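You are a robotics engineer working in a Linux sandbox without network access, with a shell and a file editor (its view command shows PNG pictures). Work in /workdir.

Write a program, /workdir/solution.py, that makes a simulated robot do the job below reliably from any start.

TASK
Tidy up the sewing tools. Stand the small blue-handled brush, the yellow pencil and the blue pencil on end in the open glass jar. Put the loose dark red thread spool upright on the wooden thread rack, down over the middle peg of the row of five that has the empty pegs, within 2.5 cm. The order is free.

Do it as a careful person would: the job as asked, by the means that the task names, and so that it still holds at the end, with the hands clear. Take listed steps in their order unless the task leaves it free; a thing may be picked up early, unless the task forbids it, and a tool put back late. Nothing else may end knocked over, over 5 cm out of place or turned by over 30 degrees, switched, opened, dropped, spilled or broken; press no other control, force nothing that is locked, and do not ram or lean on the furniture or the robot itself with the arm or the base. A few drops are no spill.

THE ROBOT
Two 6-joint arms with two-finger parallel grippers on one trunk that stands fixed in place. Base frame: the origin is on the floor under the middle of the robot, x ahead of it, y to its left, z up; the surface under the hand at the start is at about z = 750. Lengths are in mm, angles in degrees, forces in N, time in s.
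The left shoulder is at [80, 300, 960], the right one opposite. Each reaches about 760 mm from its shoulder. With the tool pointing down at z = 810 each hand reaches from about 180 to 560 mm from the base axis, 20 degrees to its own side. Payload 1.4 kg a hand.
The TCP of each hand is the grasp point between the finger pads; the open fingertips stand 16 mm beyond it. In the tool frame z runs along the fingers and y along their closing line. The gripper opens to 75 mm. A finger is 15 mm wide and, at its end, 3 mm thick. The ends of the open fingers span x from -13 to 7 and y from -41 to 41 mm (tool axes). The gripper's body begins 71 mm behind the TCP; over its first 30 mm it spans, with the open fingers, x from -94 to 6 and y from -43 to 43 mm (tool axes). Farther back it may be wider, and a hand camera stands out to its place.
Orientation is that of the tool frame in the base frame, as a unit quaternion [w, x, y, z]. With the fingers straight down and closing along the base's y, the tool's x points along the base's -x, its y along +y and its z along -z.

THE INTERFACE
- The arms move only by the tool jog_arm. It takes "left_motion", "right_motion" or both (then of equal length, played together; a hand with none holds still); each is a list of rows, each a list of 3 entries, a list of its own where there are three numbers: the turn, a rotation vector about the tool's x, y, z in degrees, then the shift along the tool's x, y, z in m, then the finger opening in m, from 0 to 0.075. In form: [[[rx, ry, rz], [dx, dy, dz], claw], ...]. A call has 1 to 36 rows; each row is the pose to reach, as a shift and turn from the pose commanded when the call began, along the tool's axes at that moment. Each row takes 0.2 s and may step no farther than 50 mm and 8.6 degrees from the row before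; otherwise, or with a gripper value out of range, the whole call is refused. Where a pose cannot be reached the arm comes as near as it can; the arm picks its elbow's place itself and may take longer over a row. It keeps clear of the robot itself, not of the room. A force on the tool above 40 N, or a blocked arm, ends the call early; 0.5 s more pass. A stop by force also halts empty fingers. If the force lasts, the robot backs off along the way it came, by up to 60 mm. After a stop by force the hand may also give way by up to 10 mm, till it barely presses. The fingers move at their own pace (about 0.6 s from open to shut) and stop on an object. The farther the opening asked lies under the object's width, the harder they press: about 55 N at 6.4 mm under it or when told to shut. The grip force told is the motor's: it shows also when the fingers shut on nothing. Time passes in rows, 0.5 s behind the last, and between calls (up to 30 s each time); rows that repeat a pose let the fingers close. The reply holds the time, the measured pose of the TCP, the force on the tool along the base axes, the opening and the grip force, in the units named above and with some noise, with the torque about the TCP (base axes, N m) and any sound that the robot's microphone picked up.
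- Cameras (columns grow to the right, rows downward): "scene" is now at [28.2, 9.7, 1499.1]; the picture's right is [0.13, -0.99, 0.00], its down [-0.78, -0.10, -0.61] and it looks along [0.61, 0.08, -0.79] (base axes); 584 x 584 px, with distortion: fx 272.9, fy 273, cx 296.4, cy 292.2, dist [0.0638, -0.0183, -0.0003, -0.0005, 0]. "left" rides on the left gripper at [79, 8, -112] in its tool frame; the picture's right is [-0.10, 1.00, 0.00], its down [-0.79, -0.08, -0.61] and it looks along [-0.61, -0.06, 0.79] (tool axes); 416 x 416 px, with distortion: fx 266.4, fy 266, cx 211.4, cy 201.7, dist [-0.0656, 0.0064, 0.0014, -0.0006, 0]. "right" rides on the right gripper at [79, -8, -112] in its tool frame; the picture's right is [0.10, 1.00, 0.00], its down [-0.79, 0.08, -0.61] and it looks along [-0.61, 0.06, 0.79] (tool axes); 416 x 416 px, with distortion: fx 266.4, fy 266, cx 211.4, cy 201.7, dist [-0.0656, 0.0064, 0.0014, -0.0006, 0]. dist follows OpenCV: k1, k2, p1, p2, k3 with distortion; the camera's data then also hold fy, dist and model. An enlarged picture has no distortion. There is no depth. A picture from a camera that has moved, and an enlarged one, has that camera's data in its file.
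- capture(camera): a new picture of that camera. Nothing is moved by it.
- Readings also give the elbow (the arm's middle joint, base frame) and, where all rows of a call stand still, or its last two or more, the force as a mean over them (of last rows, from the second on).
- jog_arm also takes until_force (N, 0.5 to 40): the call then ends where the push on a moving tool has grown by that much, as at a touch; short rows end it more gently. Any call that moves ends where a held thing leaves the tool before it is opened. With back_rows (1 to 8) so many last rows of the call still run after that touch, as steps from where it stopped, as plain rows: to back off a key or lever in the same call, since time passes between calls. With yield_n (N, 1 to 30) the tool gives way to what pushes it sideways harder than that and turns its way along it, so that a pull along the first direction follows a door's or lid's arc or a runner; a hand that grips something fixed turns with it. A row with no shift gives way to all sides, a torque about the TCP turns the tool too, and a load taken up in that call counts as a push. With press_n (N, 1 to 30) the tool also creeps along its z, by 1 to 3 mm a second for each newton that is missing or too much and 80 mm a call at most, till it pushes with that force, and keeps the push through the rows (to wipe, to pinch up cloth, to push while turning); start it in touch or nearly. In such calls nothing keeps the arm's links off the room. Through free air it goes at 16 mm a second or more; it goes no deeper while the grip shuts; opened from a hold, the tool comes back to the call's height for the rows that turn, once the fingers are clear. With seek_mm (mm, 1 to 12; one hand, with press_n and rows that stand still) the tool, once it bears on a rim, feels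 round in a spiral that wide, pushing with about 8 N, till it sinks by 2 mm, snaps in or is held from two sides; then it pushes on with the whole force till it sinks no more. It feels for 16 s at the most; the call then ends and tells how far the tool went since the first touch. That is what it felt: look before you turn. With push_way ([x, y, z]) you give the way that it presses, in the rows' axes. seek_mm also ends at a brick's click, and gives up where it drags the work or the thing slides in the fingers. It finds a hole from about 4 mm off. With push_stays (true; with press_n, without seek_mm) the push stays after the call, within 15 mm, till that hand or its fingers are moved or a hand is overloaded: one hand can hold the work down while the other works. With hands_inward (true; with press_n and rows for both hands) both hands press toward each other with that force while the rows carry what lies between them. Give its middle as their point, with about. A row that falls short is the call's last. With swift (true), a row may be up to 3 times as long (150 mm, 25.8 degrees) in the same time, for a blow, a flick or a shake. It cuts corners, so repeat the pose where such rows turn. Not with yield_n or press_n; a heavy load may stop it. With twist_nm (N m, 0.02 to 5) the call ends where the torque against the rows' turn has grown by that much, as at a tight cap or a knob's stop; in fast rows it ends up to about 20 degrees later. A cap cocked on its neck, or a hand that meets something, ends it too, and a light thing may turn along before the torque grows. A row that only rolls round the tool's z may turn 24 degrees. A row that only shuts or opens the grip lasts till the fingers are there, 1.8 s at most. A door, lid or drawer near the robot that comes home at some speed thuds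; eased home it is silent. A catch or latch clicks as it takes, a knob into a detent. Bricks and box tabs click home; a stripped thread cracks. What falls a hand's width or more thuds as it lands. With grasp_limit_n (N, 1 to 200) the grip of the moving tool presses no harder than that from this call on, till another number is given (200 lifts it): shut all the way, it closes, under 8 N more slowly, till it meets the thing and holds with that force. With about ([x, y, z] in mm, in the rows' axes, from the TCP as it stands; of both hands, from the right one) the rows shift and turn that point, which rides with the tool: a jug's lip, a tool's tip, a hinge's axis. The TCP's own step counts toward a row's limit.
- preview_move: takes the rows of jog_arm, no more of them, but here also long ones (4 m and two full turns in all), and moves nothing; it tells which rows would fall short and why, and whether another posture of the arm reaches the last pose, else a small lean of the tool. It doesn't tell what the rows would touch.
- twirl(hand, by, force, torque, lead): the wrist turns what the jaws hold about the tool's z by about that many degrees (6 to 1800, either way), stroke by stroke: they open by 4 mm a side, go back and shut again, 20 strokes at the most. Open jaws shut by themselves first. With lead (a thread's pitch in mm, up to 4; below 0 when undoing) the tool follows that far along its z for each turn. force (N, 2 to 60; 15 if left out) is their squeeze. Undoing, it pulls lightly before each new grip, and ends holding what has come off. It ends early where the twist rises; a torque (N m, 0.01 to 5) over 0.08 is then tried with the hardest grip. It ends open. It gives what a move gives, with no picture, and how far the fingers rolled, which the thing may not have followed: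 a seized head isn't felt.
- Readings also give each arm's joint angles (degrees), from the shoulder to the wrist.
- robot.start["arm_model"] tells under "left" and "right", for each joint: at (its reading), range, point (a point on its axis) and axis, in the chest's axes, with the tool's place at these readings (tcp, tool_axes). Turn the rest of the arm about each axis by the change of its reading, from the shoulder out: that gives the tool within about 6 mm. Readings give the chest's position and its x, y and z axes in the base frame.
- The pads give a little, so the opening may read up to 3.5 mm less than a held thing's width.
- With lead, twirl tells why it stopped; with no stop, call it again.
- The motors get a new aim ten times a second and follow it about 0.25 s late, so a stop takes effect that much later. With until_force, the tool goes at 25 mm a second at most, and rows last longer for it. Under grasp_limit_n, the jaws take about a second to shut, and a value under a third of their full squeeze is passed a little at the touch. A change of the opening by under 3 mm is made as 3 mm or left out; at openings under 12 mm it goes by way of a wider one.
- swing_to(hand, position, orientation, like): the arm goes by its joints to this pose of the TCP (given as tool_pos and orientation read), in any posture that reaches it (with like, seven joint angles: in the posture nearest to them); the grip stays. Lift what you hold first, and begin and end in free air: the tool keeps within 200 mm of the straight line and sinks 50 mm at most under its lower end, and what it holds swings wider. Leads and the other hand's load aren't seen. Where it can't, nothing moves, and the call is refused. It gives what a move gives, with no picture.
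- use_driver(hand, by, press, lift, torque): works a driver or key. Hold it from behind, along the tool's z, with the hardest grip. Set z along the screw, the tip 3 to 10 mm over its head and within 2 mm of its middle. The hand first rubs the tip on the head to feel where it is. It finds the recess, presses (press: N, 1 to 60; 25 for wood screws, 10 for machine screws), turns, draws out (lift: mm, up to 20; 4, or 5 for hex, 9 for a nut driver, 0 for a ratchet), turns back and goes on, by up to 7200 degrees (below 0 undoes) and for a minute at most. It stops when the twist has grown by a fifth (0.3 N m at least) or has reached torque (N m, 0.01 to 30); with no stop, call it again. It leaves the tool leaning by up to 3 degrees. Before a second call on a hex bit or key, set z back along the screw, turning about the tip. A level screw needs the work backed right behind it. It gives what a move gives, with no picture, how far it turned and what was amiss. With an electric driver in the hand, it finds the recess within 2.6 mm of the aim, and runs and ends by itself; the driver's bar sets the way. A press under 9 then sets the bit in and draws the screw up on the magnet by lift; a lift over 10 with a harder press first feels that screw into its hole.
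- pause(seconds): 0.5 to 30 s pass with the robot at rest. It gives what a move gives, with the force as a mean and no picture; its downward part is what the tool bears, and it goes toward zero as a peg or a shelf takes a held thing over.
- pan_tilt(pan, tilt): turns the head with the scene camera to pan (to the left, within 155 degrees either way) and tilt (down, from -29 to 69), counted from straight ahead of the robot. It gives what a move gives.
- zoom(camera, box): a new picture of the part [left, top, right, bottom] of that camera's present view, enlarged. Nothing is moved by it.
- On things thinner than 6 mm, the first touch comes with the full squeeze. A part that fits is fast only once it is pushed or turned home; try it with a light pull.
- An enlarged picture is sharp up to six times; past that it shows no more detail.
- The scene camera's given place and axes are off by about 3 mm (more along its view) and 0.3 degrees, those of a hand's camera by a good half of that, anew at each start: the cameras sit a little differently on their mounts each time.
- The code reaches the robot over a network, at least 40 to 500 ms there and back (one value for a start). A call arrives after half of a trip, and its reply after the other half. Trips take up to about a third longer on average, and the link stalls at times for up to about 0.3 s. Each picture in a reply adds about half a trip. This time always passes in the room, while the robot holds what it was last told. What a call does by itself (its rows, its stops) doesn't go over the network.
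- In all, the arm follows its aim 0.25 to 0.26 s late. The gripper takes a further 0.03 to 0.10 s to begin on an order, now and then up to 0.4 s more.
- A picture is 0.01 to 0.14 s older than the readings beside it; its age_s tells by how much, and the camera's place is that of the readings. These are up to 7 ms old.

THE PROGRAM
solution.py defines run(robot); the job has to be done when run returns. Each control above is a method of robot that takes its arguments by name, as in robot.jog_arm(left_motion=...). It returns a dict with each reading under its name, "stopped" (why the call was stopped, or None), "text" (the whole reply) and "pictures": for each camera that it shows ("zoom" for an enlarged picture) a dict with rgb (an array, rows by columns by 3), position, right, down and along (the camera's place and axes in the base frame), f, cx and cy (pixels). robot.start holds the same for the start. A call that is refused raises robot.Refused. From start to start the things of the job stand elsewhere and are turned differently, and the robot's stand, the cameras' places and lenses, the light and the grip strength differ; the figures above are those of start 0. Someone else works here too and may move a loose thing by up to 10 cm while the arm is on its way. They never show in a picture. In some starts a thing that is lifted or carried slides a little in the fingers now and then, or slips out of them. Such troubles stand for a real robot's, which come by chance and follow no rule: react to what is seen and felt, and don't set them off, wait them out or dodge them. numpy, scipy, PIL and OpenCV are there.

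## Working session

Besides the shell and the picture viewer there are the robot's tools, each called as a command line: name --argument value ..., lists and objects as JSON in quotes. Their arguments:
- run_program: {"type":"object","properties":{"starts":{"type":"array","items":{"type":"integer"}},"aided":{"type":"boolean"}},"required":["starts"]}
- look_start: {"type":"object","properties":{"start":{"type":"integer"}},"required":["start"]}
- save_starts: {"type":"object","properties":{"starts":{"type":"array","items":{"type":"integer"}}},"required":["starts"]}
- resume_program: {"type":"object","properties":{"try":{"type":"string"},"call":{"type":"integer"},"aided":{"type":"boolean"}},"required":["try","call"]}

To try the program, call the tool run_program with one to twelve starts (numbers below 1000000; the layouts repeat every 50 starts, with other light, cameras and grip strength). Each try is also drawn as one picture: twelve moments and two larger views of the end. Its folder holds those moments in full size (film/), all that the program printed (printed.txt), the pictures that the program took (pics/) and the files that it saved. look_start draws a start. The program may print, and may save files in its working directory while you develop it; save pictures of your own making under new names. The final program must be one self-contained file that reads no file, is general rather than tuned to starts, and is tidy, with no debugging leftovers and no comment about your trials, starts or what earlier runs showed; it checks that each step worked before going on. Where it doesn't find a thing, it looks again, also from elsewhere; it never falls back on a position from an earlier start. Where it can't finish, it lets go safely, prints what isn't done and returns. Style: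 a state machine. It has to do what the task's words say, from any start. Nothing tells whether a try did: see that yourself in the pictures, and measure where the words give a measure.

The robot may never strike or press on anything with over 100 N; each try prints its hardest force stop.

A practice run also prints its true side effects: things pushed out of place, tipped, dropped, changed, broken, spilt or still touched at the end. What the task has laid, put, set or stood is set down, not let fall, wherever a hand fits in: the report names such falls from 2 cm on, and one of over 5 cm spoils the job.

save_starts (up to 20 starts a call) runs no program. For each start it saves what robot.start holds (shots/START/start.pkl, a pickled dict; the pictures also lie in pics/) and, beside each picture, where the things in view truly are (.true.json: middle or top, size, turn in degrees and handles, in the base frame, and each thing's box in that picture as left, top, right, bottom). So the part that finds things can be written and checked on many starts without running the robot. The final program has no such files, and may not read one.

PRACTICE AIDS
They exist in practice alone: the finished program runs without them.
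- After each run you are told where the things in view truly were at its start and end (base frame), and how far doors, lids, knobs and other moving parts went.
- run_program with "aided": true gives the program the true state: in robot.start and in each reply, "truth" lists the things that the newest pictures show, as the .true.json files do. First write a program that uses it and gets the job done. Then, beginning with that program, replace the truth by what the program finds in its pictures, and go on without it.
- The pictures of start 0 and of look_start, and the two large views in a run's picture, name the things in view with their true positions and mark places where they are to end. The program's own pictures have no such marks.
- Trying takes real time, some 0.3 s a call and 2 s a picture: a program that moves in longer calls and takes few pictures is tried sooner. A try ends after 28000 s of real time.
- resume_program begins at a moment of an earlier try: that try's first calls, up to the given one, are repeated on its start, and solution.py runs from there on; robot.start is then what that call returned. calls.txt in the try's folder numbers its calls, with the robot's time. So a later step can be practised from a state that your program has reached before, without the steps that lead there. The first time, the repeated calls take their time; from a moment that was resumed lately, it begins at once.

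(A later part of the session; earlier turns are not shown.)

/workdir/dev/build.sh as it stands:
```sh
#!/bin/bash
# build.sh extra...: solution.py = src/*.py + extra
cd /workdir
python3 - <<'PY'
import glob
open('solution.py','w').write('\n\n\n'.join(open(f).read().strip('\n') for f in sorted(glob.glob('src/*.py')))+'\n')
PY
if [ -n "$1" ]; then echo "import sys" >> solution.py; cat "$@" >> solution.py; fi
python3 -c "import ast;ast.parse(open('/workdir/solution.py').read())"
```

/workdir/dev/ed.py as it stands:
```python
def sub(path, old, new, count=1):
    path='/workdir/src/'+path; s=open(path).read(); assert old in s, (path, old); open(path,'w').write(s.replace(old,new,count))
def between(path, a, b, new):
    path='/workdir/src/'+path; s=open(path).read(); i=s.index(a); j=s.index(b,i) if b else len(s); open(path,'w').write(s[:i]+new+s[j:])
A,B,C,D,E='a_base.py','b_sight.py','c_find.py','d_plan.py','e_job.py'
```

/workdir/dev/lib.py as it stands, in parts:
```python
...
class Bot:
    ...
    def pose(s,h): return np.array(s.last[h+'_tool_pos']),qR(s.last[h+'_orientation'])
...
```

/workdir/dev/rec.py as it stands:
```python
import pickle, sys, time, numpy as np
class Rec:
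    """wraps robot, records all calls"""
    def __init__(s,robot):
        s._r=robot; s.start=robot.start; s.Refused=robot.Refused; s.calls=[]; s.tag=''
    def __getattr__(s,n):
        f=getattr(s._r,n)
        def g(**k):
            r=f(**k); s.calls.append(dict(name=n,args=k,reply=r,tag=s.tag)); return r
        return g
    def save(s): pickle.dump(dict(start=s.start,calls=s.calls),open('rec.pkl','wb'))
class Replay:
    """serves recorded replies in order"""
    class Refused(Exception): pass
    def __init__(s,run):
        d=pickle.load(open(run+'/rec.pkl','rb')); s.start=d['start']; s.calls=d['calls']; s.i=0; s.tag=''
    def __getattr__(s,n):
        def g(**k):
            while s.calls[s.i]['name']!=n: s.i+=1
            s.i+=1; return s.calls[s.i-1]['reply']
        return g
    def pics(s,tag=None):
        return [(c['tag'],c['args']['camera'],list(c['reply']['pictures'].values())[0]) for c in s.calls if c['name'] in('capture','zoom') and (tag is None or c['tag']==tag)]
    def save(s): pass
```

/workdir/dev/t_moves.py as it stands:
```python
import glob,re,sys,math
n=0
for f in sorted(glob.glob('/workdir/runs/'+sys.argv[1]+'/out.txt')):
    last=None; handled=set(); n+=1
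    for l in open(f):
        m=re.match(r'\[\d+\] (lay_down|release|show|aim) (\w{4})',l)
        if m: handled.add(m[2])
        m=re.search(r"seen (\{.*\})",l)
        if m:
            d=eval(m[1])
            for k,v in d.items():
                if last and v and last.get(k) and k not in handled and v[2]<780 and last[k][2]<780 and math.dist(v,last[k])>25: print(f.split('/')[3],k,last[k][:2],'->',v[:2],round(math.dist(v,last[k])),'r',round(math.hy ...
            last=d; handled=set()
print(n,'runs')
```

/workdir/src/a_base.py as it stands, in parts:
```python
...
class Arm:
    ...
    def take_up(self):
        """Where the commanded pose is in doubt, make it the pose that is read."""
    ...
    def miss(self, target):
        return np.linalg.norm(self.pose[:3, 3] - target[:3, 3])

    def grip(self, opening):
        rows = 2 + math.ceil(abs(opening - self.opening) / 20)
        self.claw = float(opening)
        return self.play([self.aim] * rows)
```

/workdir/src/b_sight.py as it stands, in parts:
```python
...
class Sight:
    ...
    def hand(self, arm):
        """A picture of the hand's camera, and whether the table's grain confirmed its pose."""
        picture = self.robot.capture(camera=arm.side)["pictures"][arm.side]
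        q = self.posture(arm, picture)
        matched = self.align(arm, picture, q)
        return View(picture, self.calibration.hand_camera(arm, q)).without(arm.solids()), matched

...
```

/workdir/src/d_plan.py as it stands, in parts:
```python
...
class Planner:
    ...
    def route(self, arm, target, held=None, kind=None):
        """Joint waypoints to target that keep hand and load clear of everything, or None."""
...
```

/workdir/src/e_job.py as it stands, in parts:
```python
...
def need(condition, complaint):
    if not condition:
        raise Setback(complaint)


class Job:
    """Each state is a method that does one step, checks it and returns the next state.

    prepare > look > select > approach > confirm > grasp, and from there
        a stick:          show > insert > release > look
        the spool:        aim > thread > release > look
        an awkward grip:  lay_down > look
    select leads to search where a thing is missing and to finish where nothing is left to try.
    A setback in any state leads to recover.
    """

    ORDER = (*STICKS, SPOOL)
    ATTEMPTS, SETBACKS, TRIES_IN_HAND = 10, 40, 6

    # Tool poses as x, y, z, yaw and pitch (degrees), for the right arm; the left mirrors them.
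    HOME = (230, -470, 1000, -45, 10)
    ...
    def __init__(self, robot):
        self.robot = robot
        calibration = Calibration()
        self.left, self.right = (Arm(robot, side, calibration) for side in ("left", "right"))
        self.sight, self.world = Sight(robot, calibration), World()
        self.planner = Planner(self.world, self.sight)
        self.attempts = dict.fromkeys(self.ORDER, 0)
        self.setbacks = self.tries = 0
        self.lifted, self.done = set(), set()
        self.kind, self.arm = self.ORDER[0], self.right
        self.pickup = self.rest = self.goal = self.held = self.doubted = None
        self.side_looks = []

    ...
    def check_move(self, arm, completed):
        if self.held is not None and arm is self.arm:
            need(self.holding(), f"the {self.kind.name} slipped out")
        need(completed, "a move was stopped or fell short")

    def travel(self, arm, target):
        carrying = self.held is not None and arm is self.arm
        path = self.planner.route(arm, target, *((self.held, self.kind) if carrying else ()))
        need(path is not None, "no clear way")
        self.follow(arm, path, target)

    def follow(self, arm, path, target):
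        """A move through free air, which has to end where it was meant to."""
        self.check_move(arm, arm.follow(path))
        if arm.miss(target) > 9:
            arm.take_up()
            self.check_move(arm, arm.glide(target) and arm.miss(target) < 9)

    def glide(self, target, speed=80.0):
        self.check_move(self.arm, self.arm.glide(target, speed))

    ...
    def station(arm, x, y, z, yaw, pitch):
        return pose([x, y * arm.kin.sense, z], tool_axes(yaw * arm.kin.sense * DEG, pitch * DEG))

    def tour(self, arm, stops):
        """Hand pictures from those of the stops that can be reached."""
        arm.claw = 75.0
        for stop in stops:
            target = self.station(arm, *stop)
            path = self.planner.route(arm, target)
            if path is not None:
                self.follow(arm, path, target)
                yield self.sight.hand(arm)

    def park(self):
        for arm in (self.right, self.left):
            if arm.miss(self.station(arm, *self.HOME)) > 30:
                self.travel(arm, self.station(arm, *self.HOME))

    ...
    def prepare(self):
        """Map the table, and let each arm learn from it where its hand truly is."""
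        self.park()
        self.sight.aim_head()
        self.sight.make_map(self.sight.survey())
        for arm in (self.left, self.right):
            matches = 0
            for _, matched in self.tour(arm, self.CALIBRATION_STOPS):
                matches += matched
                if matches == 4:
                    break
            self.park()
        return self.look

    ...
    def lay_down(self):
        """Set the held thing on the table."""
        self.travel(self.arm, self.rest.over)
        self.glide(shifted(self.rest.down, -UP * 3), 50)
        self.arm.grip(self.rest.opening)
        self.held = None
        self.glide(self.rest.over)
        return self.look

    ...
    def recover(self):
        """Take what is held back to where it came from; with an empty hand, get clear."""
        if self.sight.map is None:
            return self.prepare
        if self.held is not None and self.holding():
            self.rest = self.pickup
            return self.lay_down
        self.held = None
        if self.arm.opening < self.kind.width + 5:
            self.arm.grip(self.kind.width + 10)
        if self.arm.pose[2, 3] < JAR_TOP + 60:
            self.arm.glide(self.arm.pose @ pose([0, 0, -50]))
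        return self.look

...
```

View /workdir/m.png

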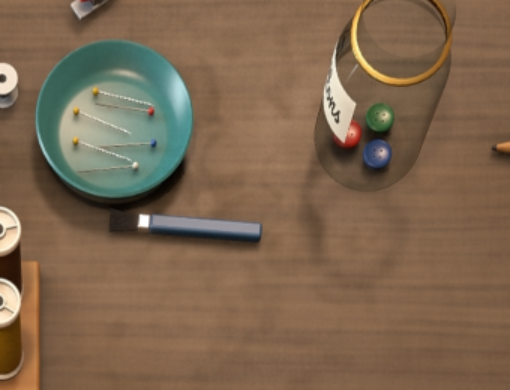

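```bash
cd /workdir && python3 - <<'EOF'
exec(open('dev/ed.py').read())
between(E,'        for stop in stops:','    def park(self):','''        for stop in stops:
            try:
                self.travel(arm, self.station(arm, *stop))
            except Setback:
                continue
            yield self.sight.hand(arm)

''')
between(E,'    def travel(self','    def glide(self','''    def travel(self, arm, target):
        """A move through free air, which has to end where it was meant to."""
        carrying = self.held is not None and arm is self.arm
        path = self.planner.route(arm, target, *((self.held, self.kind) if carrying else ()))
        need(path is not None, "no clear way")
        self.check_move(arm, arm.follow(path))
        if arm.miss(target) > 9:
            arm.take_up()
            self.check_move(arm, arm.glide(target) and arm.miss(target) < 9)

''')
sub(E,'''                    break
            self.park()
        return self.look
''','''                    break
            self.park()
            need(matches, f"the {arm.side} hand's camera doesn't find the table's grain")
        self.prepared = True
        return self.look
''')
sub(E,'''        if self.sight.map is None:
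            return self.prepare''','''        if not self.prepared:
            return self.prepare''')
sub(E,'''        self.setbacks = self.tries = 0
''','''        self.prepared = False
        self.setbacks = self.tries = 0
''')
sub(E,'''        self.arm.grip(self.rest.opening)
''','''        need(self.arm.pose[2, 3] < self.rest.down[2, 3] + 18, f"the {self.kind.name} doesn't come down")
        self.arm.grip(self.rest.opening)
''')
sub(E,'''        an awkward grip:  lay_down > look
''','''        to be taken anew: lay_down > look
''')
sub(E,'''        """Set the held thing on the table."""''','''        """Set the held thing on the table, at the place chosen for that."""''')
EOF
awk 'length>110 {print FILENAME":"FNR}' src/*.py; dev/build.sh dev/wrap.py
cat > dev/sum.sh <<'EOF'
#!/bin/bash
for d in /workdir/runs/$1*; do echo "$(basename $d): $(grep -c '\] lay_down' $d/out.txt) rests; held $(grep '   held' $d/out.txt | awk '{printf "%s ",$NF}'); spool $(grep 'spool held' $d/out.txt | awk '{printf "%s ",$NF}') $(grep -E 'Setback|CHANGED|Not done|Traceback|Error|\] search' $d/out.txt | tr '\n' '|' | cut -c1-400)"; done
EOF
chmod +x dev/sum.sh
```

```text
src/d_plan.py:119
```

run_program --starts '[25,26,27,28,29,9,50,52,53,54,55,56]'

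```text
start 25: the program ran to its end; ended at 354 s after 176 calls; force stops 0; side effects: none; picture: runs/018_start25/film.png
truly, at the start (base frame, mm): lint brush middle [368.0, -195.0, 753.0], turned 141.0 degrees; button jar middle [614.0, -267.0, 796.0], turned -170.0 degrees; pencil middle [469.0, -174.0, 754.0], turned 94.0 degrees; pencil middle [513.0, -397.0, 754.0], turned 80.0 degrees; thread spool middle [500.0, 210.0, 778.0], turned 90.0 degrees; free thread peg top [498.0, 70.0, 762.0], turned -90.0 degrees; thread spool middle [420.0, 450.0, 778.0], turned 90.0 degrees; thread spool middle [542.0, 150.0, 790.0], turned 129.0 degrees; thread spool middle [420.0, 550.0, 778.0], turned 90.0 degrees; thread spool middle [498.0, -10.0, 790.0], turned -61.0 degrees; thread spool middle [542.0, 110.0, 790.0], turned 46.0 degrees; thread spool middle [542.0, 70.0, 790.0], turned -161.0 degrees; thread spool middle [542.0, -10.0, 790.0], turned -136.0 degrees; thread stand middle [520.0, 70.0, 773.0], turned -90.0 degrees; thread spool middle [542.0, 30.0, 790.0], turned -27.0 degrees; button middle [603.0, -276.0, 756.0], turned -172.0 degrees
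truly, at the end (base frame, mm): lint brush middle [621.0, -273.0, 804.0], turned -34.0 degrees; button jar middle [614.0, -267.0, 796.0], turned -170.0 degrees; pencil middle [618.0, -275.0, 832.0], turned 153.0 degrees; pencil middle [627.0, -265.0, 830.0], turned 164.0 degrees; thread spool middle [497.0, 71.0, 790.0], turned 90.0 degrees; free thread peg top [498.0, 70.0, 762.0], turned -90.0 degrees; thread spool middle [420.0, 450.0, 778.0], turned 90.0 degrees; thread spool middle [420.0, 550.0, 778.0], turned 90.0 degrees
truly, parts that move: bobbin box lid turns from 0 (shut) to 120 (open) degrees: -0 at the start, -0 to -0 on the way, -0 at the end; handwheel turns from 0 (shut) to 360 (open) degrees: 0 at the start, 0 to 0 on the way, 0 at the end; stitch dial turns from 0 (shut) to 180 (open) degrees: 0 at the start, 0 to 0 on the way, 0 at the end; stitch length dial turns from 0 (shut) to 240 (open) degrees: 150 at the start, 150 to 150 on the way, 150 at the end; remote button one slides from 0 (shut) to 2 (open) mm: -0 at the start, -0 to -0 on the way, -0 at the end; remote button two slides from 0 (shut) to 2 (open) mm: -0 at the start, -0 to -0 on the way, -0 at the end; remote back button slides from 0 (shut) to 2 (open) mm: -0 at the start, -0 to -0 on the way, -0 at the end; remote next button slides from 0 (shut) to 2 (open) mm: -0 at the start, -0 to -0 on the way, -0 at the end

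start 26: the program ran to its end; ended at 446 s after 219 calls; force stops 0; side effects: none; picture: runs/018_start26/film.png
truly, at the start (base frame, mm): lint brush middle [531.0, -145.0, 753.0], turned 7.0 degrees; button jar middle [642.0, -197.0, 796.0], turned -10.0 degrees; pencil middle [479.0, -98.0, 754.0], turned 10.0 degrees; pencil middle [600.0, -301.0, 754.0], turned 28.0 degrees; thread spool middle [550.0, 210.0, 778.0], turned 90.0 degrees; free thread peg top [548.0, 70.0, 762.0], turned -90.0 degrees; thread spool middle [470.0, 450.0, 778.0], turned 90.0 degrees; monitor power button middle [415.0, -795.0, 888.0], slid to -0.0 (shut 0.0, open 2.0); thread spool middle [470.0, 550.0, 778.0], turned 90.0 degrees; thread spool middle [592.0, 150.0, 790.0], turned 129.0 degrees; thread spool middle [592.0, 110.0, 790.0], turned 46.0 degrees; thread spool middle [592.0, 70.0, 790.0], turned -161.0 degrees; thread stand middle [570.0, 70.0, 773.0], turned -90.0 degrees
truly, at the end (base frame, mm): lint brush middle [650.0, -200.0, 807.0], turned -23.0 degrees; button jar middle [642.0, -197.0, 796.0], turned -10.0 degrees; pencil middle [642.0, -213.0, 832.0], turned -51.0 degrees; pencil middle [654.0, -193.0, 831.0], turned 26.0 degrees; thread spool middle [548.0, 71.0, 790.0], turned 90.0 degrees; free thread peg top [548.0, 70.0, 762.0], turned -90.0 degrees; thread spool middle [470.0, 450.0, 778.0], turned 90.0 degrees; thread spool middle [470.0, 550.0, 778.0], turned 90.0 degrees; monitor power button middle [415.0, -795.0, 888.0], slid to -0.0 (shut 0.0, open 2.0)
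truly, parts that move: monitor power button slides from 0 (shut) to 2 (open) mm: -0 at the start, -0 to -0 on the way, -0 at the end; bobbin box lid turns from 0 (shut) to 120 (open) degrees: -0 at the start, -0 to -0 on the way, -0 at the end

start 27: the program ran to its end; ended at 416 s after 208 calls; force stops 0; side effects: none; picture: runs/018_start27/film.png
truly, at the start (base frame, mm): lint brush middle [355.0, -66.0, 753.0], turned -81.0 degrees; button jar middle [635.0, -153.0, 796.0], turned 109.0 degrees; pencil middle [468.0, -73.0, 754.0], turned -101.0 degrees; pencil middle [527.0, -268.0, 754.0], turned -68.0 degrees; free thread peg top [498.0, 170.0, 762.0], turned -90.0 degrees; remote control middle [625.0, -490.0, 759.0], turned -142.0 degrees; thread spool middle [498.0, 90.0, 790.0], turned -61.0 degrees; thread spool middle [542.0, 130.0, 790.0], turned -27.0 degrees; thread spool middle [542.0, 170.0, 790.0], turned -161.0 degrees; thread spool middle [542.0, 90.0, 790.0], turned -136.0 degrees; thread stand middle [520.0, 170.0, 773.0], turned -90.0 degrees; thread spool middle [542.0, 210.0, 790.0], turned 46.0 degrees; thread spool middle [542.0, 250.0, 790.0], turned 129.0 degrees; loose pin middle [637.0, 6.0, 755.0], turned -84.0 degrees; handwheel middle [728.0, -539.0, 976.0], turned to 0.0 degrees (shut 0.0, open 360.0); pin dish middle [645.0, 15.0, 759.0], turned 90.0 degrees
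truly, at the end (base frame, mm): lint brush middle [647.0, -156.0, 806.0], turned -34.0 degrees; button jar middle [635.0, -153.0, 796.0], turned 109.0 degrees; pencil middle [637.0, -159.0, 834.0], turned -34.0 degrees; pencil middle [647.0, -151.0, 829.0], turned -160.0 degrees; thread spool middle [498.0, 169.0, 790.0], turned 90.0 degrees; free thread peg top [498.0, 170.0, 762.0], turned -90.0 degrees; monitor power button middle [365.0, -695.0, 888.0], slid to -0.0 (shut 0.0, open 2.0); thread spool middle [420.0, 550.0, 778.0], turned 90.0 degrees; thread spool middle [420.0, 650.0, 778.0], turned 90.0 degrees; monitor middle [535.0, -730.0, 962.0], turned 90.0 degrees; thread spool middle [542.0, 250.0, 790.0], turned 129.0 degrees; thread spool middle [542.0, 210.0, 790.0], turned 46.0 degrees
truly, parts that move: handwheel turns from 0 (shut) to 360 (open) degrees: 0 at the start, 0 to 0 on the way, 0 at the end; remote button two slides from 0 (shut) to 2 (open) mm: -0 at the start, -0 to -0 on the way, -0 at the end; bobbin box lid turns from 0 (shut) to 120 (open) degrees: -0 at the start, -0 to -0 on the way, -0 at the end; stitch dial turns from 0 (shut) to 180 (open) degrees: 0 at the start, 0 to 0 on the way, 0 at the end; stitch length dial turns from 0 (shut) to 240 (open) degrees: 150 at the start, 150 to 150 on the way, 150 at the end; green clip jaw turns from 0 (shut) to 32 (open) degrees: -0 at the start, -0 to -0 on the way, -0 at the end; remote button one slides from 0 (shut) to 2 (open) mm: -0 at the start, -0 to -0 on the way, -0 at the end; remote back button slides from 0 (shut) to 2 (open) mm: -0 at the start, -0 to -0 on the way, -0 at the end

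start 28: the program ran to its end; ended at 390 s after 203 calls; force stops 0; side effects: none; picture: runs/018_start28/film.png
truly, at the start (base frame, mm): lint brush middle [445.0, -154.0, 753.0], turned 26.0 degrees; button jar middle [578.0, -169.0, 796.0], turned 79.0 degrees; pencil middle [418.0, -45.0, 754.0], turned 154.0 degrees; pencil middle [522.0, -317.0, 754.0], turned -98.0 degrees; thread spool middle [550.0, 260.0, 778.0], turned 90.0 degrees; free thread peg top [548.0, 120.0, 762.0], turned -90.0 degrees; thread spool middle [470.0, 500.0, 778.0], turned 90.0 degrees; thread spool middle [592.0, 200.0, 790.0], turned 129.0 degrees; thread spool middle [592.0, 160.0, 790.0], turned 46.0 degrees; thread spool middle [592.0, 120.0, 790.0], turned -161.0 degrees; thread stand middle [570.0, 120.0, 773.0], turned -90.0 degrees; thread spool middle [470.0, 600.0, 778.0], turned 90.0 degrees; thread spool middle [548.0, 40.0, 790.0], turned -61.0 degrees; thread spool middle [592.0, 80.0, 790.0], turned -27.0 degrees
truly, at the end (base frame, mm): lint brush middle [589.0, -164.0, 808.0], turned 7.0 degrees; button jar middle [578.0, -169.0, 796.0], turned 79.0 degrees; pencil middle [598.0, -173.0, 839.0], turned 35.0 degrees; pencil middle [586.0, -159.0, 831.0], turned 41.0 degrees; thread spool middle [549.0, 121.0, 790.0], turned 90.0 degrees; free thread peg top [548.0, 120.0, 762.0], turned -90.0 degrees; thread spool middle [470.0, 500.0, 778.0], turned 90.0 degrees; thread spool middle [470.0, 600.0, 778.0], turned 90.0 degrees; monitor power button middle [415.0, -745.0, 888.0], slid to -0.0 (shut 0.0, open 2.0)
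truly, parts that move: bobbin box lid turns from 0 (shut) to 120 (open) degrees: -0 at the start, -0 to -0 on the way, -0 at the end; remote button two slides from 0 (shut) to 2 (open) mm: -0 at the start, -0 to -0 on the way, -0 at the end; remote button one slides from 0 (shut) to 2 (open) mm: -0 at the start, -0 to -0 on the way, -0 at the end; remote next button slides from 0 (shut) to 2 (open) mm: -0 at the start, -0 to -0 on the way, -0 at the end; remote back button slides from 0 (shut) to 2 (open) mm: -0 at the start, -0 to -0 on the way, -0 at the end; remote ok button slides from 0 (shut) to 2 (open) mm: -0 at the start, -0 to -0 on the way, -0 at the end; remote power button slides from 0 (shut) to 2 (open) mm: -0 at the start, -0 to -0 on the way, -0 at the end; monitor power button slides from 0 (shut) to 2 (open) mm: -0 at the start, -0 to -0 on the way, -0 at the end

start 29: the program ran to its end; ended at 479 s after 232 calls; force stops 0; side effects: none; picture: runs/018_start29/film.png
truly, at the start (base frame, mm): lint brush middle [345.0, -105.0, 753.0], turned 20.0 degrees; button jar middle [551.0, -182.0, 796.0], turned 9.0 degrees; pencil middle [363.0, 105.0, 754.0], turned 99.0 degrees; pencil middle [454.0, -322.0, 754.0], turned 169.0 degrees; thread spool middle [450.0, 310.0, 778.0], turned 90.0 degrees; free thread peg top [448.0, 170.0, 762.0], turned -90.0 degrees; thread spool middle [448.0, 90.0, 790.0], turned -61.0 degrees; thread spool middle [492.0, 130.0, 790.0], turned -27.0 degrees; thread spool middle [492.0, 90.0, 790.0], turned -136.0 degrees; thread spool middle [492.0, 170.0, 790.0], turned -161.0 degrees; thread spool middle [492.0, 210.0, 790.0], turned 46.0 degrees; thread stand middle [470.0, 170.0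, 773.0], turned -90.0 degrees; thread spool middle [492.0, 250.0, 790.0], turned 129.0 degrees; button middle [538.0, -177.0, 756.0], turned 3.0 degrees; button middle [553.0, -196.0, 756.0], turned -47.0 degrees; bobbin middle [568.0, 125.0, 760.0], turned 90.0 degrees
truly, at the end (base frame, mm): lint brush middle [555.0, -186.0, 806.0], turned -36.0 degrees; button jar middle [551.0, -182.0, 796.0], turned 9.0 degrees; pencil middle [565.0, -183.0, 830.0], turned 145.0 degrees; pencil middle [553.0, -169.0, 830.0], turned -128.0 degrees; thread spool middle [449.0, 171.0, 790.0], turned 96.0 degrees; free thread peg top [448.0, 170.0, 762.0], turned -90.0 degrees; thread spool middle [370.0, 550.0, 778.0], turned 90.0 degrees; thread spool middle [370.0, 650.0, 778.0], turned 90.0 degrees; monitor middle [485.0, -730.0, 962.0], turned 90.0 degrees; thread spool middle [492.0, 250.0, 790.0], turned 129.0 degrees; remote button two middle [559.0, -484.0, 766.0], slid to -0.0 (shut 0.0, open 2.0); remote button one middle [573.0, -473.0, 766.0], slid to -0.0 (shut 0.0, open 2.0); remote control middle [575.0, -490.0, 759.0], turned -142.0 degrees; remote back button middle [584.0, -487.0, 766.0], slid to -0.0 (shut 0.0, open 2.0); thread spool middle [492.0, 210.0, 790.0], turned 46.0 degrees
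truly, parts that move: remote button two slides from 0 (shut) to 2 (open) mm: -0 at the start, -0 to -0 on the way, -0 at the end; remote button one slides from 0 (shut) to 2 (open) mm: -0 at the start, -0 to -0 on the way, -0 at the end; remote next button slides from 0 (shut) to 2 (open) mm: -0 at the start, -0 to -0 on the way, -0 at the end; remote back button slides from 0 (shut) to 2 (open) mm: -0 at the start, -0 to -0 on the way, -0 at the end; bobbin box lid turns from 0 (shut) to 120 (open) degrees: -0 at the start, -0 to -0 on the way, -0 at the end; handwheel turns from 0 (shut) to 360 (open) degrees: 0 at the start, 0 to 0 on the way, 0 at the end; power switch turns from -14 (shut) to 14 (open) degrees: 14 at the start, 14 to 14 on the way, 14 at the end; stitch length dial turns from 0 (shut) to 240 (open) degrees: 150 at the start, 150 to 150 on the way, 150 at the end

start 9: the program ran to its end; ended at 300 s after 158 calls; force stops 0; side effects: none; picture: runs/018_start9/film.png
truly, at the start (base frame, mm): lint brush middle [428.0, -51.0, 753.0], turned -88.0 degrees; button jar middle [619.0, -180.0, 796.0], turned 111.0 degrees; pencil middle [484.0, 66.0, 754.0], turned -76.0 degrees; pencil middle [507.0, -213.0, 754.0], turned 68.0 degrees; thread spool middle [550.0, 260.0, 778.0], turned 90.0 degrees; free thread peg top [548.0, 120.0, 762.0], turned -90.0 degrees; thread spool middle [470.0, 500.0, 778.0], turned 90.0 degrees; thread spool middle [592.0, 200.0, 790.0], turned 129.0 degrees; thread spool middle [592.0, 160.0, 790.0], turned 46.0 degrees; button middle [617.0, -194.0, 756.0], turned 105.0 degrees; button middle [608.0, -171.0, 756.0], turned 108.0 degrees; thread stand middle [570.0, 120.0, 773.0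], turned -90.0 degrees; thread spool middle [592.0, 120.0, 790.0], turned -161.0 degrees; button middle [632.0, -175.0, 756.0], turned 54.0 degrees; thread spool middle [592.0, 80.0, 790.0], turned -27.0 degrees; thread spool middle [548.0, 40.0, 790.0], turned -61.0 degrees
truly, at the end (base frame, mm): lint brush middle [621.0, -171.0, 807.0], turned 50.0 degrees; button jar middle [619.0, -180.0, 796.0], turned 111.0 degrees; pencil middle [625.0, -183.0, 833.0], turned -10.0 degrees; pencil middle [632.0, -177.0, 830.0], turned -151.0 degrees; thread spool middle [547.0, 120.0, 790.0], turned 90.0 degrees; free thread peg top [548.0, 120.0, 762.0], turned -90.0 degrees; thread spool middle [470.0, 500.0, 778.0], turned 90.0 degrees; monitor power button middle [415.0, -745.0, 888.0], slid to -0.0 (shut 0.0, open 2.0); thread spool middle [470.0, 600.0, 778.0], turned 90.0 degrees
truly, parts that move: bobbin box lid turns from 0 (shut) to 120 (open) degrees: -0 at the start, -0 to -0 on the way, -0 at the end; remote button two slides from 0 (shut) to 2 (open) mm: -0 at the start, -0 to -0 on the way, -0 at the end; remote button one slides from 0 (shut) to 2 (open) mm: -0 at the start, -0 to -0 on the way, -0 at the end; red clip jaw turns from 0 (shut) to 32 (open) degrees: -0 at the start, -0 to -0 on the way, -0 at the end; monitor power button slides from 0 (shut) to 2 (open) mm: -0 at the start, -0 to -0 on the way, -0 at the end

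start 50: the program ran to its end; ended at 489 s after 260 calls; force stops 0; side effects: none; picture: runs/018_start50/film.png
truly, at the start (base frame, mm): lint brush middle [394.0, 13.0, 753.0], turned -124.0 degrees; button jar middle [644.0, -186.0, 796.0], turned 91.0 degrees; pencil middle [473.0, -5.0, 754.0], turned 82.0 degrees; pencil middle [564.0, -149.0, 754.0], turned -76.0 degrees; thread spool middle [550.0, 310.0, 778.0], turned 90.0 degrees; free thread peg top [548.0, 170.0, 762.0], turned -90.0 degrees; thread spool middle [592.0, 250.0, 790.0], turned 129.0 degrees; thread spool middle [592.0, 210.0, 790.0], turned 46.0 degrees; thread stand middle [570.0, 170.0, 773.0], turned -90.0 degrees; thread spool middle [592.0, 170.0, 790.0], turned -161.0 degrees; thread spool middle [592.0, 130.0, 790.0], turned -27.0 degrees; thread spool middle [548.0, 90.0, 790.0], turned -61.0 degrees; thread spool middle [470.0, 550.0, 778.0], turned 90.0 degrees; button middle [637.0, -198.0, 756.0], turned 85.0 degrees; button middle [637.0, -174.0, 756.0], turned 89.0 degrees; thread spool middle [592.0, 90.0, 790.0], turned -136.0 degrees
truly, at the end (base frame, mm): lint brush middle [653.0, -180.0, 808.0], turned 22.0 degrees; button jar middle [644.0, -186.0, 796.0], turned 92.0 degrees; pencil middle [660.0, -190.0, 831.0], turned -143.0 degrees; pencil middle [649.0, -174.0, 831.0], turned 45.0 degrees; thread spool middle [548.0, 170.0, 790.0], turned 90.0 degrees; free thread peg top [548.0, 170.0, 762.0], turned -90.0 degrees; monitor power button middle [415.0, -695.0, 888.0], slid to -0.0 (shut 0.0, open 2.0); thread spool middle [470.0, 550.0, 778.0], turned 90.0 degrees; thread spool middle [470.0, 650.0, 778.0], turned 90.0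 degrees; monitor middle [585.0, -730.0, 962.0], turned 90.0 degrees
truly, parts that move: bobbin box lid turns from 0 (shut) to 120 (open) degrees: -0 at the start, -0 to -0 on the way, -0 at the end; handwheel turns from 0 (shut) to 360 (open) degrees: 0 at the start, 0 to 0 on the way, 0 at the end; stitch dial turns from 0 (shut) to 180 (open) degrees: 0 at the start, 0 to 0 on the way, 0 at the end; stitch length dial turns from 0 (shut) to 240 (open) degrees: 150 at the start, 150 to 150 on the way, 150 at the end; winder spindle turns from 0 (shut) to 360 (open) degrees: -0 at the start, -0 to -0 on the way, -0 at the end; red clip jaw turns from 0 (shut) to 32 (open) degrees: -0 at the start, -0 to -0 on the way, -0 at the end; remote button two slides from 0 (shut) to 2 (open) mm: -0 at the start, -0 to -0 on the way, -0 at the end; remote button one slides from 0 (shut) to 2 (open) mm: -0 at the start, -0 to -0 on the way, -0 at the end

start 52: the program ran to its end; ended at 350 s after 171 calls; force stops 0; side effects: none; picture: runs/018_start52/film.png
truly, at the start (base frame, mm): lint brush middle [333.0, -77.0, 753.0], turned 42.0 degrees; button jar middle [652.0, -204.0, 796.0], turned 175.0 degrees; pencil middle [416.0, 17.0, 754.0], turned -106.0 degrees; pencil middle [502.0, -355.0, 754.0], turned -9.0 degrees; thread spool middle [500.0, 260.0, 778.0], turned 90.0 degrees; free thread peg top [498.0, 120.0, 762.0], turned -90.0 degrees; thread spool middle [420.0, 500.0, 778.0], turned 90.0 degrees; thread spool middle [542.0, 200.0, 790.0], turned 129.0 degrees; thread spool middle [542.0, 160.0, 790.0], turned 46.0 degrees; thread spool middle [542.0, 120.0, 790.0], turned -161.0 degrees; thread spool middle [498.0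, 40.0, 790.0], turned -61.0 degrees; thread stand middle [520.0, 120.0, 773.0], turned -90.0 degrees; thread spool middle [542.0, 80.0, 790.0], turned -27.0 degrees; thread spool middle [420.0, 600.0, 778.0], turned 90.0 degrees; thread spool middle [542.0, 40.0, 790.0], turned -136.0 degrees; bobbin middle [618.0, 135.0, 760.0], turned 90.0 degrees
truly, at the end (base frame, mm): lint brush middle [645.0, -210.0, 801.0], turned 112.0 degrees; button jar middle [652.0, -204.0, 796.0], turned 176.0 degrees; pencil middle [669.0, -198.0, 836.0], turned -179.0 degrees; pencil middle [657.0, -216.0, 830.0], turned -64.0 degrees; thread spool middle [497.0, 121.0, 790.0], turned 90.0 degrees; free thread peg top [498.0, 120.0, 762.0], turned -90.0 degrees; thread spool middle [420.0, 500.0, 778.0], turned 90.0 degrees; thread spool middle [420.0, 600.0, 778.0], turned 90.0 degrees; monitor middle [535.0, -780.0, 962.0], turned 90.0 degrees
truly, parts that move: remote button two slides from 0 (shut) to 2 (open) mm: -0 at the start, -0 to -0 on the way, -0 at the end; bobbin box lid turns from 0 (shut) to 120 (open) degrees: -0 at the start, -0 to -0 on the way, -0 at the end; remote button one slides from 0 (shut) to 2 (open) mm: -0 at the start, -0 to -0 on the way, -0 at the end; stitch dial turns from 0 (shut) to 180 (open) degrees: 0 at the start, 0 to 0 on the way, 0 at the end; red clip jaw turns from 0 (shut) to 32 (open) degrees: -0 at the start, -0 to -0 on the way, -0 at the end; power switch turns from -14 (shut) to 14 (open) degrees: 14 at the start, 14 to 14 on the way, 14 at the end; handwheel turns from 0 (shut) to 360 (open) degrees: 0 at the start, 0 to 0 on the way, 0 at the end; remote back button slides from 0 (shut) to 2 (open) mm: -0 at the start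, -0 to -0 on the way, -0 at the end

start 53: the program ran to its end; ended at 366 s after 186 calls; force stops 0; side effects: none; picture: runs/018_start53/film.png
truly, at the start (base frame, mm): lint brush middle [360.0, 33.0, 753.0], turned 139.0 degrees; button jar middle [549.0, -207.0, 796.0], turned 86.0 degrees; pencil middle [377.0, -34.0, 754.0], turned 179.0 degrees; pencil middle [443.0, -297.0, 754.0], turned 13.0 degrees; thread spool middle [450.0, 310.0, 778.0], turned 90.0 degrees; free thread peg top [448.0, 170.0, 762.0], turned -90.0 degrees; thread spool middle [492.0, 250.0, 790.0], turned 129.0 degrees; thread spool middle [492.0, 210.0, 790.0], turned 46.0 degrees; thread spool middle [492.0, 170.0, 790.0], turned -161.0 degrees; thread stand middle [470.0, 170.0, 773.0], turned -90.0 degrees; button middle [541.0, -219.0, 756.0], turned 80.0 degrees; thread spool middle [492.0, 130.0, 790.0], turned -27.0 degrees; button middle [543.0, -194.0, 756.0], turned 83.0 degrees; button middle [563.0, -208.0, 756.0], turned 29.0 degrees; thread spool middle [448.0, 90.0, 790.0], turned -61.0 degrees; bobbin middle [568.0, 185.0, 760.0], turned 90.0 degrees
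truly, at the end (base frame, mm): lint brush middle [559.0, -207.0, 804.0], turned -36.0 degrees; button jar middle [549.0, -207.0, 796.0], turned 87.0 degrees; pencil middle [555.0, -215.0, 832.0], turned 167.0 degrees; pencil middle [557.0, -197.0, 830.0], turned 59.0 degrees; thread spool middle [447.0, 170.0, 790.0], turned 90.0 degrees; free thread peg top [448.0, 170.0, 762.0], turned -90.0 degrees; thread spool middle [370.0, 550.0, 778.0], turned 90.0 degrees; thread spool middle [370.0, 650.0, 778.0], turned 90.0 degrees; monitor middle [485.0, -730.0, 962.0], turned 90.0 degrees; remote button two middle [559.0, -484.0, 766.0], slid to -0.0 (shut 0.0, open 2.0); thread spool middle [492.0, 250.0, 790.0], turned 129.0 degrees; remote button one middle [573.0, -473.0, 766.0], slid to -0.0 (shut 0.0, open 2.0); remote control middle [575.0, -490.0, 759.0], turned -142.0 degrees; thread spool middle [492.0, 210.0, 790.0], turned 46.0 degrees
truly, parts that move: remote button two slides from 0 (shut) to 2 (open) mm: -0 at the start, -0 to -0 on the way, -0 at the end; remote next button slides from 0 (shut) to 2 (open) mm: -0 at the start, -0 to -0 on the way, -0 at the end; remote ok button slides from 0 (shut) to 2 (open) mm: -0 at the start, -0 to -0 on the way, -0 at the end; iron heat dial turns from 0 (shut) to 270 (open) degrees: 0 at the start, 0 to 0 on the way, 0 at the end; remote button one slides from 0 (shut) to 2 (open) mm: -0 at the start, -0 to -0 on the way, -0 at the end; remote back button slides from 0 (shut) to 2 (open) mm: -0 at the start, -0 to -0 on the way, -0 at the end; bobbin box lid turns from 0 (shut) to 120 (open) degrees: -0 at the start, -0 to -0 on the way, -0 at the end; handwheel turns from 0 (shut) to 360 (open) degrees: 0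 at the start, 0 to 0 on the way, 0 at the end

start 54: the program ran to its end; ended at 389 s after 159 calls; force stops 0; side effects: none; picture: runs/018_start54/film.png
truly, at the start (base frame, mm): lint brush middle [348.0, -83.0, 753.0], turned -76.0 degrees; button jar middle [588.0, -206.0, 796.0], turned -12.0 degrees; pencil middle [451.0, -161.0, 754.0], turned 103.0 degrees; pencil middle [489.0, -335.0, 754.0], turned 119.0 degrees; thread spool middle [500.0, 260.0, 778.0], turned 90.0 degrees; free thread peg top [498.0, 120.0, 762.0], turned -90.0 degrees; thread spool middle [420.0, 500.0, 778.0], turned 90.0 degrees; thread spool middle [542.0, 200.0, 790.0], turned 129.0 degrees; thread spool middle [542.0, 160.0, 790.0], turned 46.0 degrees; thread spool middle [542.0, 120.0, 790.0], turned -161.0 degrees; thread spool middle [498.0, 40.0, 790.0], turned -61.0 degrees; thread stand middle [520.0, 120.0, 773.0], turned -90.0 degrees; thread spool middle [542.0, 80.0, 790.0], turned -27.0 degrees; thread spool middle [420.0, 600.0, 778.0], turned 90.0 degrees; thread spool middle [542.0, 40.0, 790.0], turned -136.0 degrees; button middle [578.0, -197.0, 756.0], turned -19.0 degrees
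truly, at the end (base frame, mm): lint brush middle [597.0, -205.0, 807.0], turned 36.0 degrees; button jar middle [588.0, -206.0, 796.0], turned -12.0 degrees; pencil middle [604.0, -210.0, 833.0], turned 35.0 degrees; pencil middle [596.0, -195.0, 831.0], turned 35.0 degrees; thread spool middle [498.0, 119.0, 790.0], turned 90.0 degrees; free thread peg top [498.0, 120.0, 762.0], turned -90.0 degrees; thread spool middle [420.0, 500.0, 778.0], turned 90.0 degrees; thread spool middle [420.0, 600.0, 778.0], turned 90.0 degrees; monitor middle [535.0, -780.0, 962.0], turned 90.0 degrees
truly, parts that move: bobbin box lid turns from 0 (shut) to 120 (open) degrees: -0 at the start, -0 to -0 on the way, -0 at the end; remote button one slides from 0 (shut) to 2 (open) mm: -0 at the start, -0 to -0 on the way, -0 at the end; remote button two slides from 0 (shut) to 2 (open) mm: -0 at the start, -0 to -0 on the way, -0 at the end; handwheel turns from 0 (shut) to 360 (open) degrees: 0 at the start, 0 to 0 on the way, 0 at the end; stitch dial turns from 0 (shut) to 180 (open) degrees: 0 at the start, 0 to 0 on the way, 0 at the end; red clip jaw turns from 0 (shut) to 32 (open) degrees: -0 at the start, -0 to -0 on the way, -0 at the end; winder spindle turns from 0 (shut) to 360 (open) degrees: -0 at the start, -0 to -0 on the way, -0 at the end

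start 55: the program ran to its end; ended at 367 s after 193 calls; force stops 0; side effects: none; picture: runs/018_start55/film.png
truly, at the start (base frame, mm): lint brush middle [471.0, -95.0, 753.0], turned 52.0 degrees; button jar middle [657.0, -250.0, 796.0], turned -39.0 degrees; pencil middle [395.0, -139.0, 754.0], turned 82.0 degrees; pencil middle [457.0, -308.0, 754.0], turned 78.0 degrees; thread spool middle [500.0, 210.0, 778.0], turned 90.0 degrees; free thread peg top [498.0, 70.0, 762.0], turned -90.0 degrees; thread spool middle [420.0, 450.0, 778.0], turned 90.0 degrees; thread spool middle [498.0, -10.0, 790.0], turned -61.0 degrees; thread spool middle [542.0, 150.0, 790.0], turned 129.0 degrees; thread spool middle [420.0, 550.0, 778.0], turned 90.0 degrees; thread spool middle [542.0, 110.0, 790.0], turned 46.0 degrees; thread spool middle [542.0, -10.0, 790.0], turned -136.0 degrees; thread spool middle [542.0, 70.0, 790.0], turned -161.0 degrees; thread spool middle [542.0, 30.0, 790.0], turned -27.0 degrees; thread stand middle [520.0, 70.0, 773.0], turned -90.0 degrees
truly, at the end (base frame, mm): lint brush middle [659.0, -243.0, 803.0], turned -165.0 degrees; button jar middle [657.0, -250.0, 796.0], turned -39.0 degrees; pencil middle [664.0, -248.0, 832.0], turned -169.0 degrees; pencil middle [671.0, -250.0, 831.0], turned 24.0 degrees; thread spool middle [498.0, 71.0, 790.0], turned 90.0 degrees; free thread peg top [498.0, 70.0, 762.0], turned -90.0 degrees; thread spool middle [420.0, 450.0, 778.0], turned 90.0 degrees; thread spool middle [420.0, 550.0, 778.0], turned 90.0 degrees
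truly, parts that move: red clip jaw turns from 0 (shut) to 32 (open) degrees: -0 at the start, -0 to -0 on the way, -0 at the end; stitch dial turns from 0 (shut) to 180 (open) degrees: 0 at the start, 0 to 0 on the way, 0 at the end; handwheel turns from 0 (shut) to 360 (open) degrees: 0 at the start, 0 to 0 on the way, 0 at the end; stitch length dial turns from 0 (shut) to 240 (open) degrees: 150 at the start, 150 to 150 on the way, 150 at the end; winder spindle turns from 0 (shut) to 360 (open) degrees: -0 at the start, -0 to -0 on the way, -0 at the end; bobbin box lid turns from 0 (shut) to 120 (open) degrees: -0 at the start, -0 to -0 on the way, -0 at the end

start 56: the program ran to its end; ended at 390 s after 187 calls; force stops 0; side effects: none; picture: runs/018_start56/film.png
truly, at the start (base frame, mm): lint brush middle [370.0, -15.0, 753.0], turned 85.0 degrees; button jar middle [552.0, -127.0, 796.0], turned -48.0 degrees; pencil middle [412.0, -37.0, 754.0], turned -96.0 degrees; pencil middle [502.0, -312.0, 754.0], turned -24.0 degrees; thread spool middle [450.0, 310.0, 778.0], turned 90.0 degrees; free thread peg top [448.0, 170.0, 762.0], turned -90.0 degrees; thread spool middle [492.0, 250.0, 790.0], turned 129.0 degrees; thread spool middle [492.0, 210.0, 790.0], turned 46.0 degrees; thread spool middle [492.0, 170.0, 790.0], turned -161.0 degrees; thread stand middle [470.0, 170.0, 773.0], turned -90.0 degrees; thread spool middle [492.0, 130.0, 790.0], turned -27.0 degrees; thread spool middle [448.0, 90.0, 790.0], turned -61.0 degrees; bobbin middle [568.0, 185.0, 760.0], turned 90.0 degrees; thread spool middle [492.0, 90.0, 790.0], turned -136.0 degrees; button middle [542.0, -136.0, 756.0], turned -105.0 degrees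; bobbin middle [568.0, 155.0, 760.0], turned 90.0 degrees
truly, at the end (base frame, mm): lint brush middle [564.0, -124.0, 805.0], turned -171.0 degrees; button jar middle [552.0, -127.0, 796.0], turned -48.0 degrees; pencil middle [561.0, -116.0, 831.0], turned -165.0 degrees; pencil middle [564.0, -132.0, 831.0], turned 1.0 degrees; thread spool middle [449.0, 170.0, 790.0], turned 90.0 degrees; free thread peg top [448.0, 170.0, 762.0], turned -90.0 degrees; thread spool middle [370.0, 550.0, 778.0], turned 90.0 degrees; thread spool middle [370.0, 650.0, 778.0], turned 90.0 degrees; monitor middle [485.0, -730.0, 962.0], turned 90.0 degrees; thread spool middle [492.0, 250.0, 790.0], turned 129.0 degrees; remote button two middle [559.0, -484.0, 766.0], slid to -0.0 (shut 0.0, open 2.0); remote button one middle [573.0, -473.0, 766.0], slid to -0.0 (shut 0.0, open 2.0); remote control middle [575.0, -490.0, 759.0], turned -142.0 degrees; thread spool middle [492.0, 210.0, 790.0], turned 46.0 degrees
truly, parts that move: remote button two slides from 0 (shut) to 2 (open) mm: -0 at the start, -0 to -0 on the way, -0 at the end; remote next button slides from 0 (shut) to 2 (open) mm: -0 at the start, -0 to -0 on the way, -0 at the end; remote button one slides from 0 (shut) to 2 (open) mm: -0 at the start, -0 to -0 on the way, -0 at the end; remote back button slides from 0 (shut) to 2 (open) mm: -0 at the start, -0 to -0 on the way, -0 at the end; bobbin box lid turns from 0 (shut) to 120 (open) degrees: -0 at the start, -0 to -0 on the way, -0 at the end; handwheel turns from 0 (shut) to 360 (open) degrees: 0 at the start, 0 to 0 on the way, 0 at the end; red clip jaw turns from 0 (shut) to 32 (open) degrees: -0 at the start, -0 to -0 on the way, -0 at the end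; power switch turns from -14 (shut) to 14 (open) degrees: 14 at the start, 14 to 14 on the way, 14 at the end
```

```bash
cd /workdir && dev/sum.sh 018; python3 dev/t_moves.py '018*'
```

```text
018_start25: 0 rests; held 10.5 4.8 10.0 1.7 ; spool 2.4 0.5 0.5  Setback in confirm: the yellow pencil isn't seen where it was|   CHANGED|
018_start26: 3 rests; held 4.8 6.9 8.2 ; spool 2.0 0.6 0.3  
018_start27: 0 rests; held 10.4 3.0 7.2 8.0 ; spool 1.2 0.2 0.3 0.3 0.5 0.6  Setback in grasp: the blue pencil slipped out|Setback in grasp: the blue pencil slipped out|
018_start28: 1 rests; held 7.0 2.4 3.6 7.0 ; spool 1.9 0.9 0.4 0.6 0.6     CHANGED|Setback in confirm: the yellow pencil isn't seen where it was|
018_start29: 2 rests; held 7.3 2.3 8.0 ; spool 1.4 0.6 0.3 0.6 0.4 0.5 1.2 0.5 0.4 0.4 0.8  Setback in lay_down: the blue pencil slipped out|Setback in confirm: the spool isn't seen where it was|
018_start50: 3 rests; held 20.3 6.9 5.3 ; spool 2.7 1.7 0.5 0.3 0.4 0.4  Setback in confirm: the yellow pencil isn't seen where it was|Setback in grasp: the fingers closed to 0.0 mm|
018_start52: 0 rests; held 6.2 5.1 4.8 ; spool 1.7 1.4 0.3 0.3  Setback in confirm: the brush isn't seen where it was|
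018_start53: 1 rests; held 8.8 6.3 7.6 1.3 ; spool 2.5 0.8 0.4  
018_start54: 0 rests; held 5.8 3.5 4.7 ; spool 3.1 1.1 1.2 0.3  
018_start55: 1 rests; held 10.0 6.7 5.8 ; spool 2.9 0.6 0.4  Setback in confirm: the blue pencil isn't seen where it was|
018_start56: 1 rests; held 9.3 3.5 6.2 ; spool 1.9 1.0 0.6 0.7 0.3 0.2  
018_start9: 0 rests; held 7.2 3.7 5.2 ; spool 3.2 0.2 0.6  
018_start29 spoo [450, 307] -> [455, 400] 93 r 606
018_start50 blue [469, 0] -> [438, 66] 73 r 443
018_start55 blue [392, -137] -> [449, -159] 61 r 476
12 runs
```

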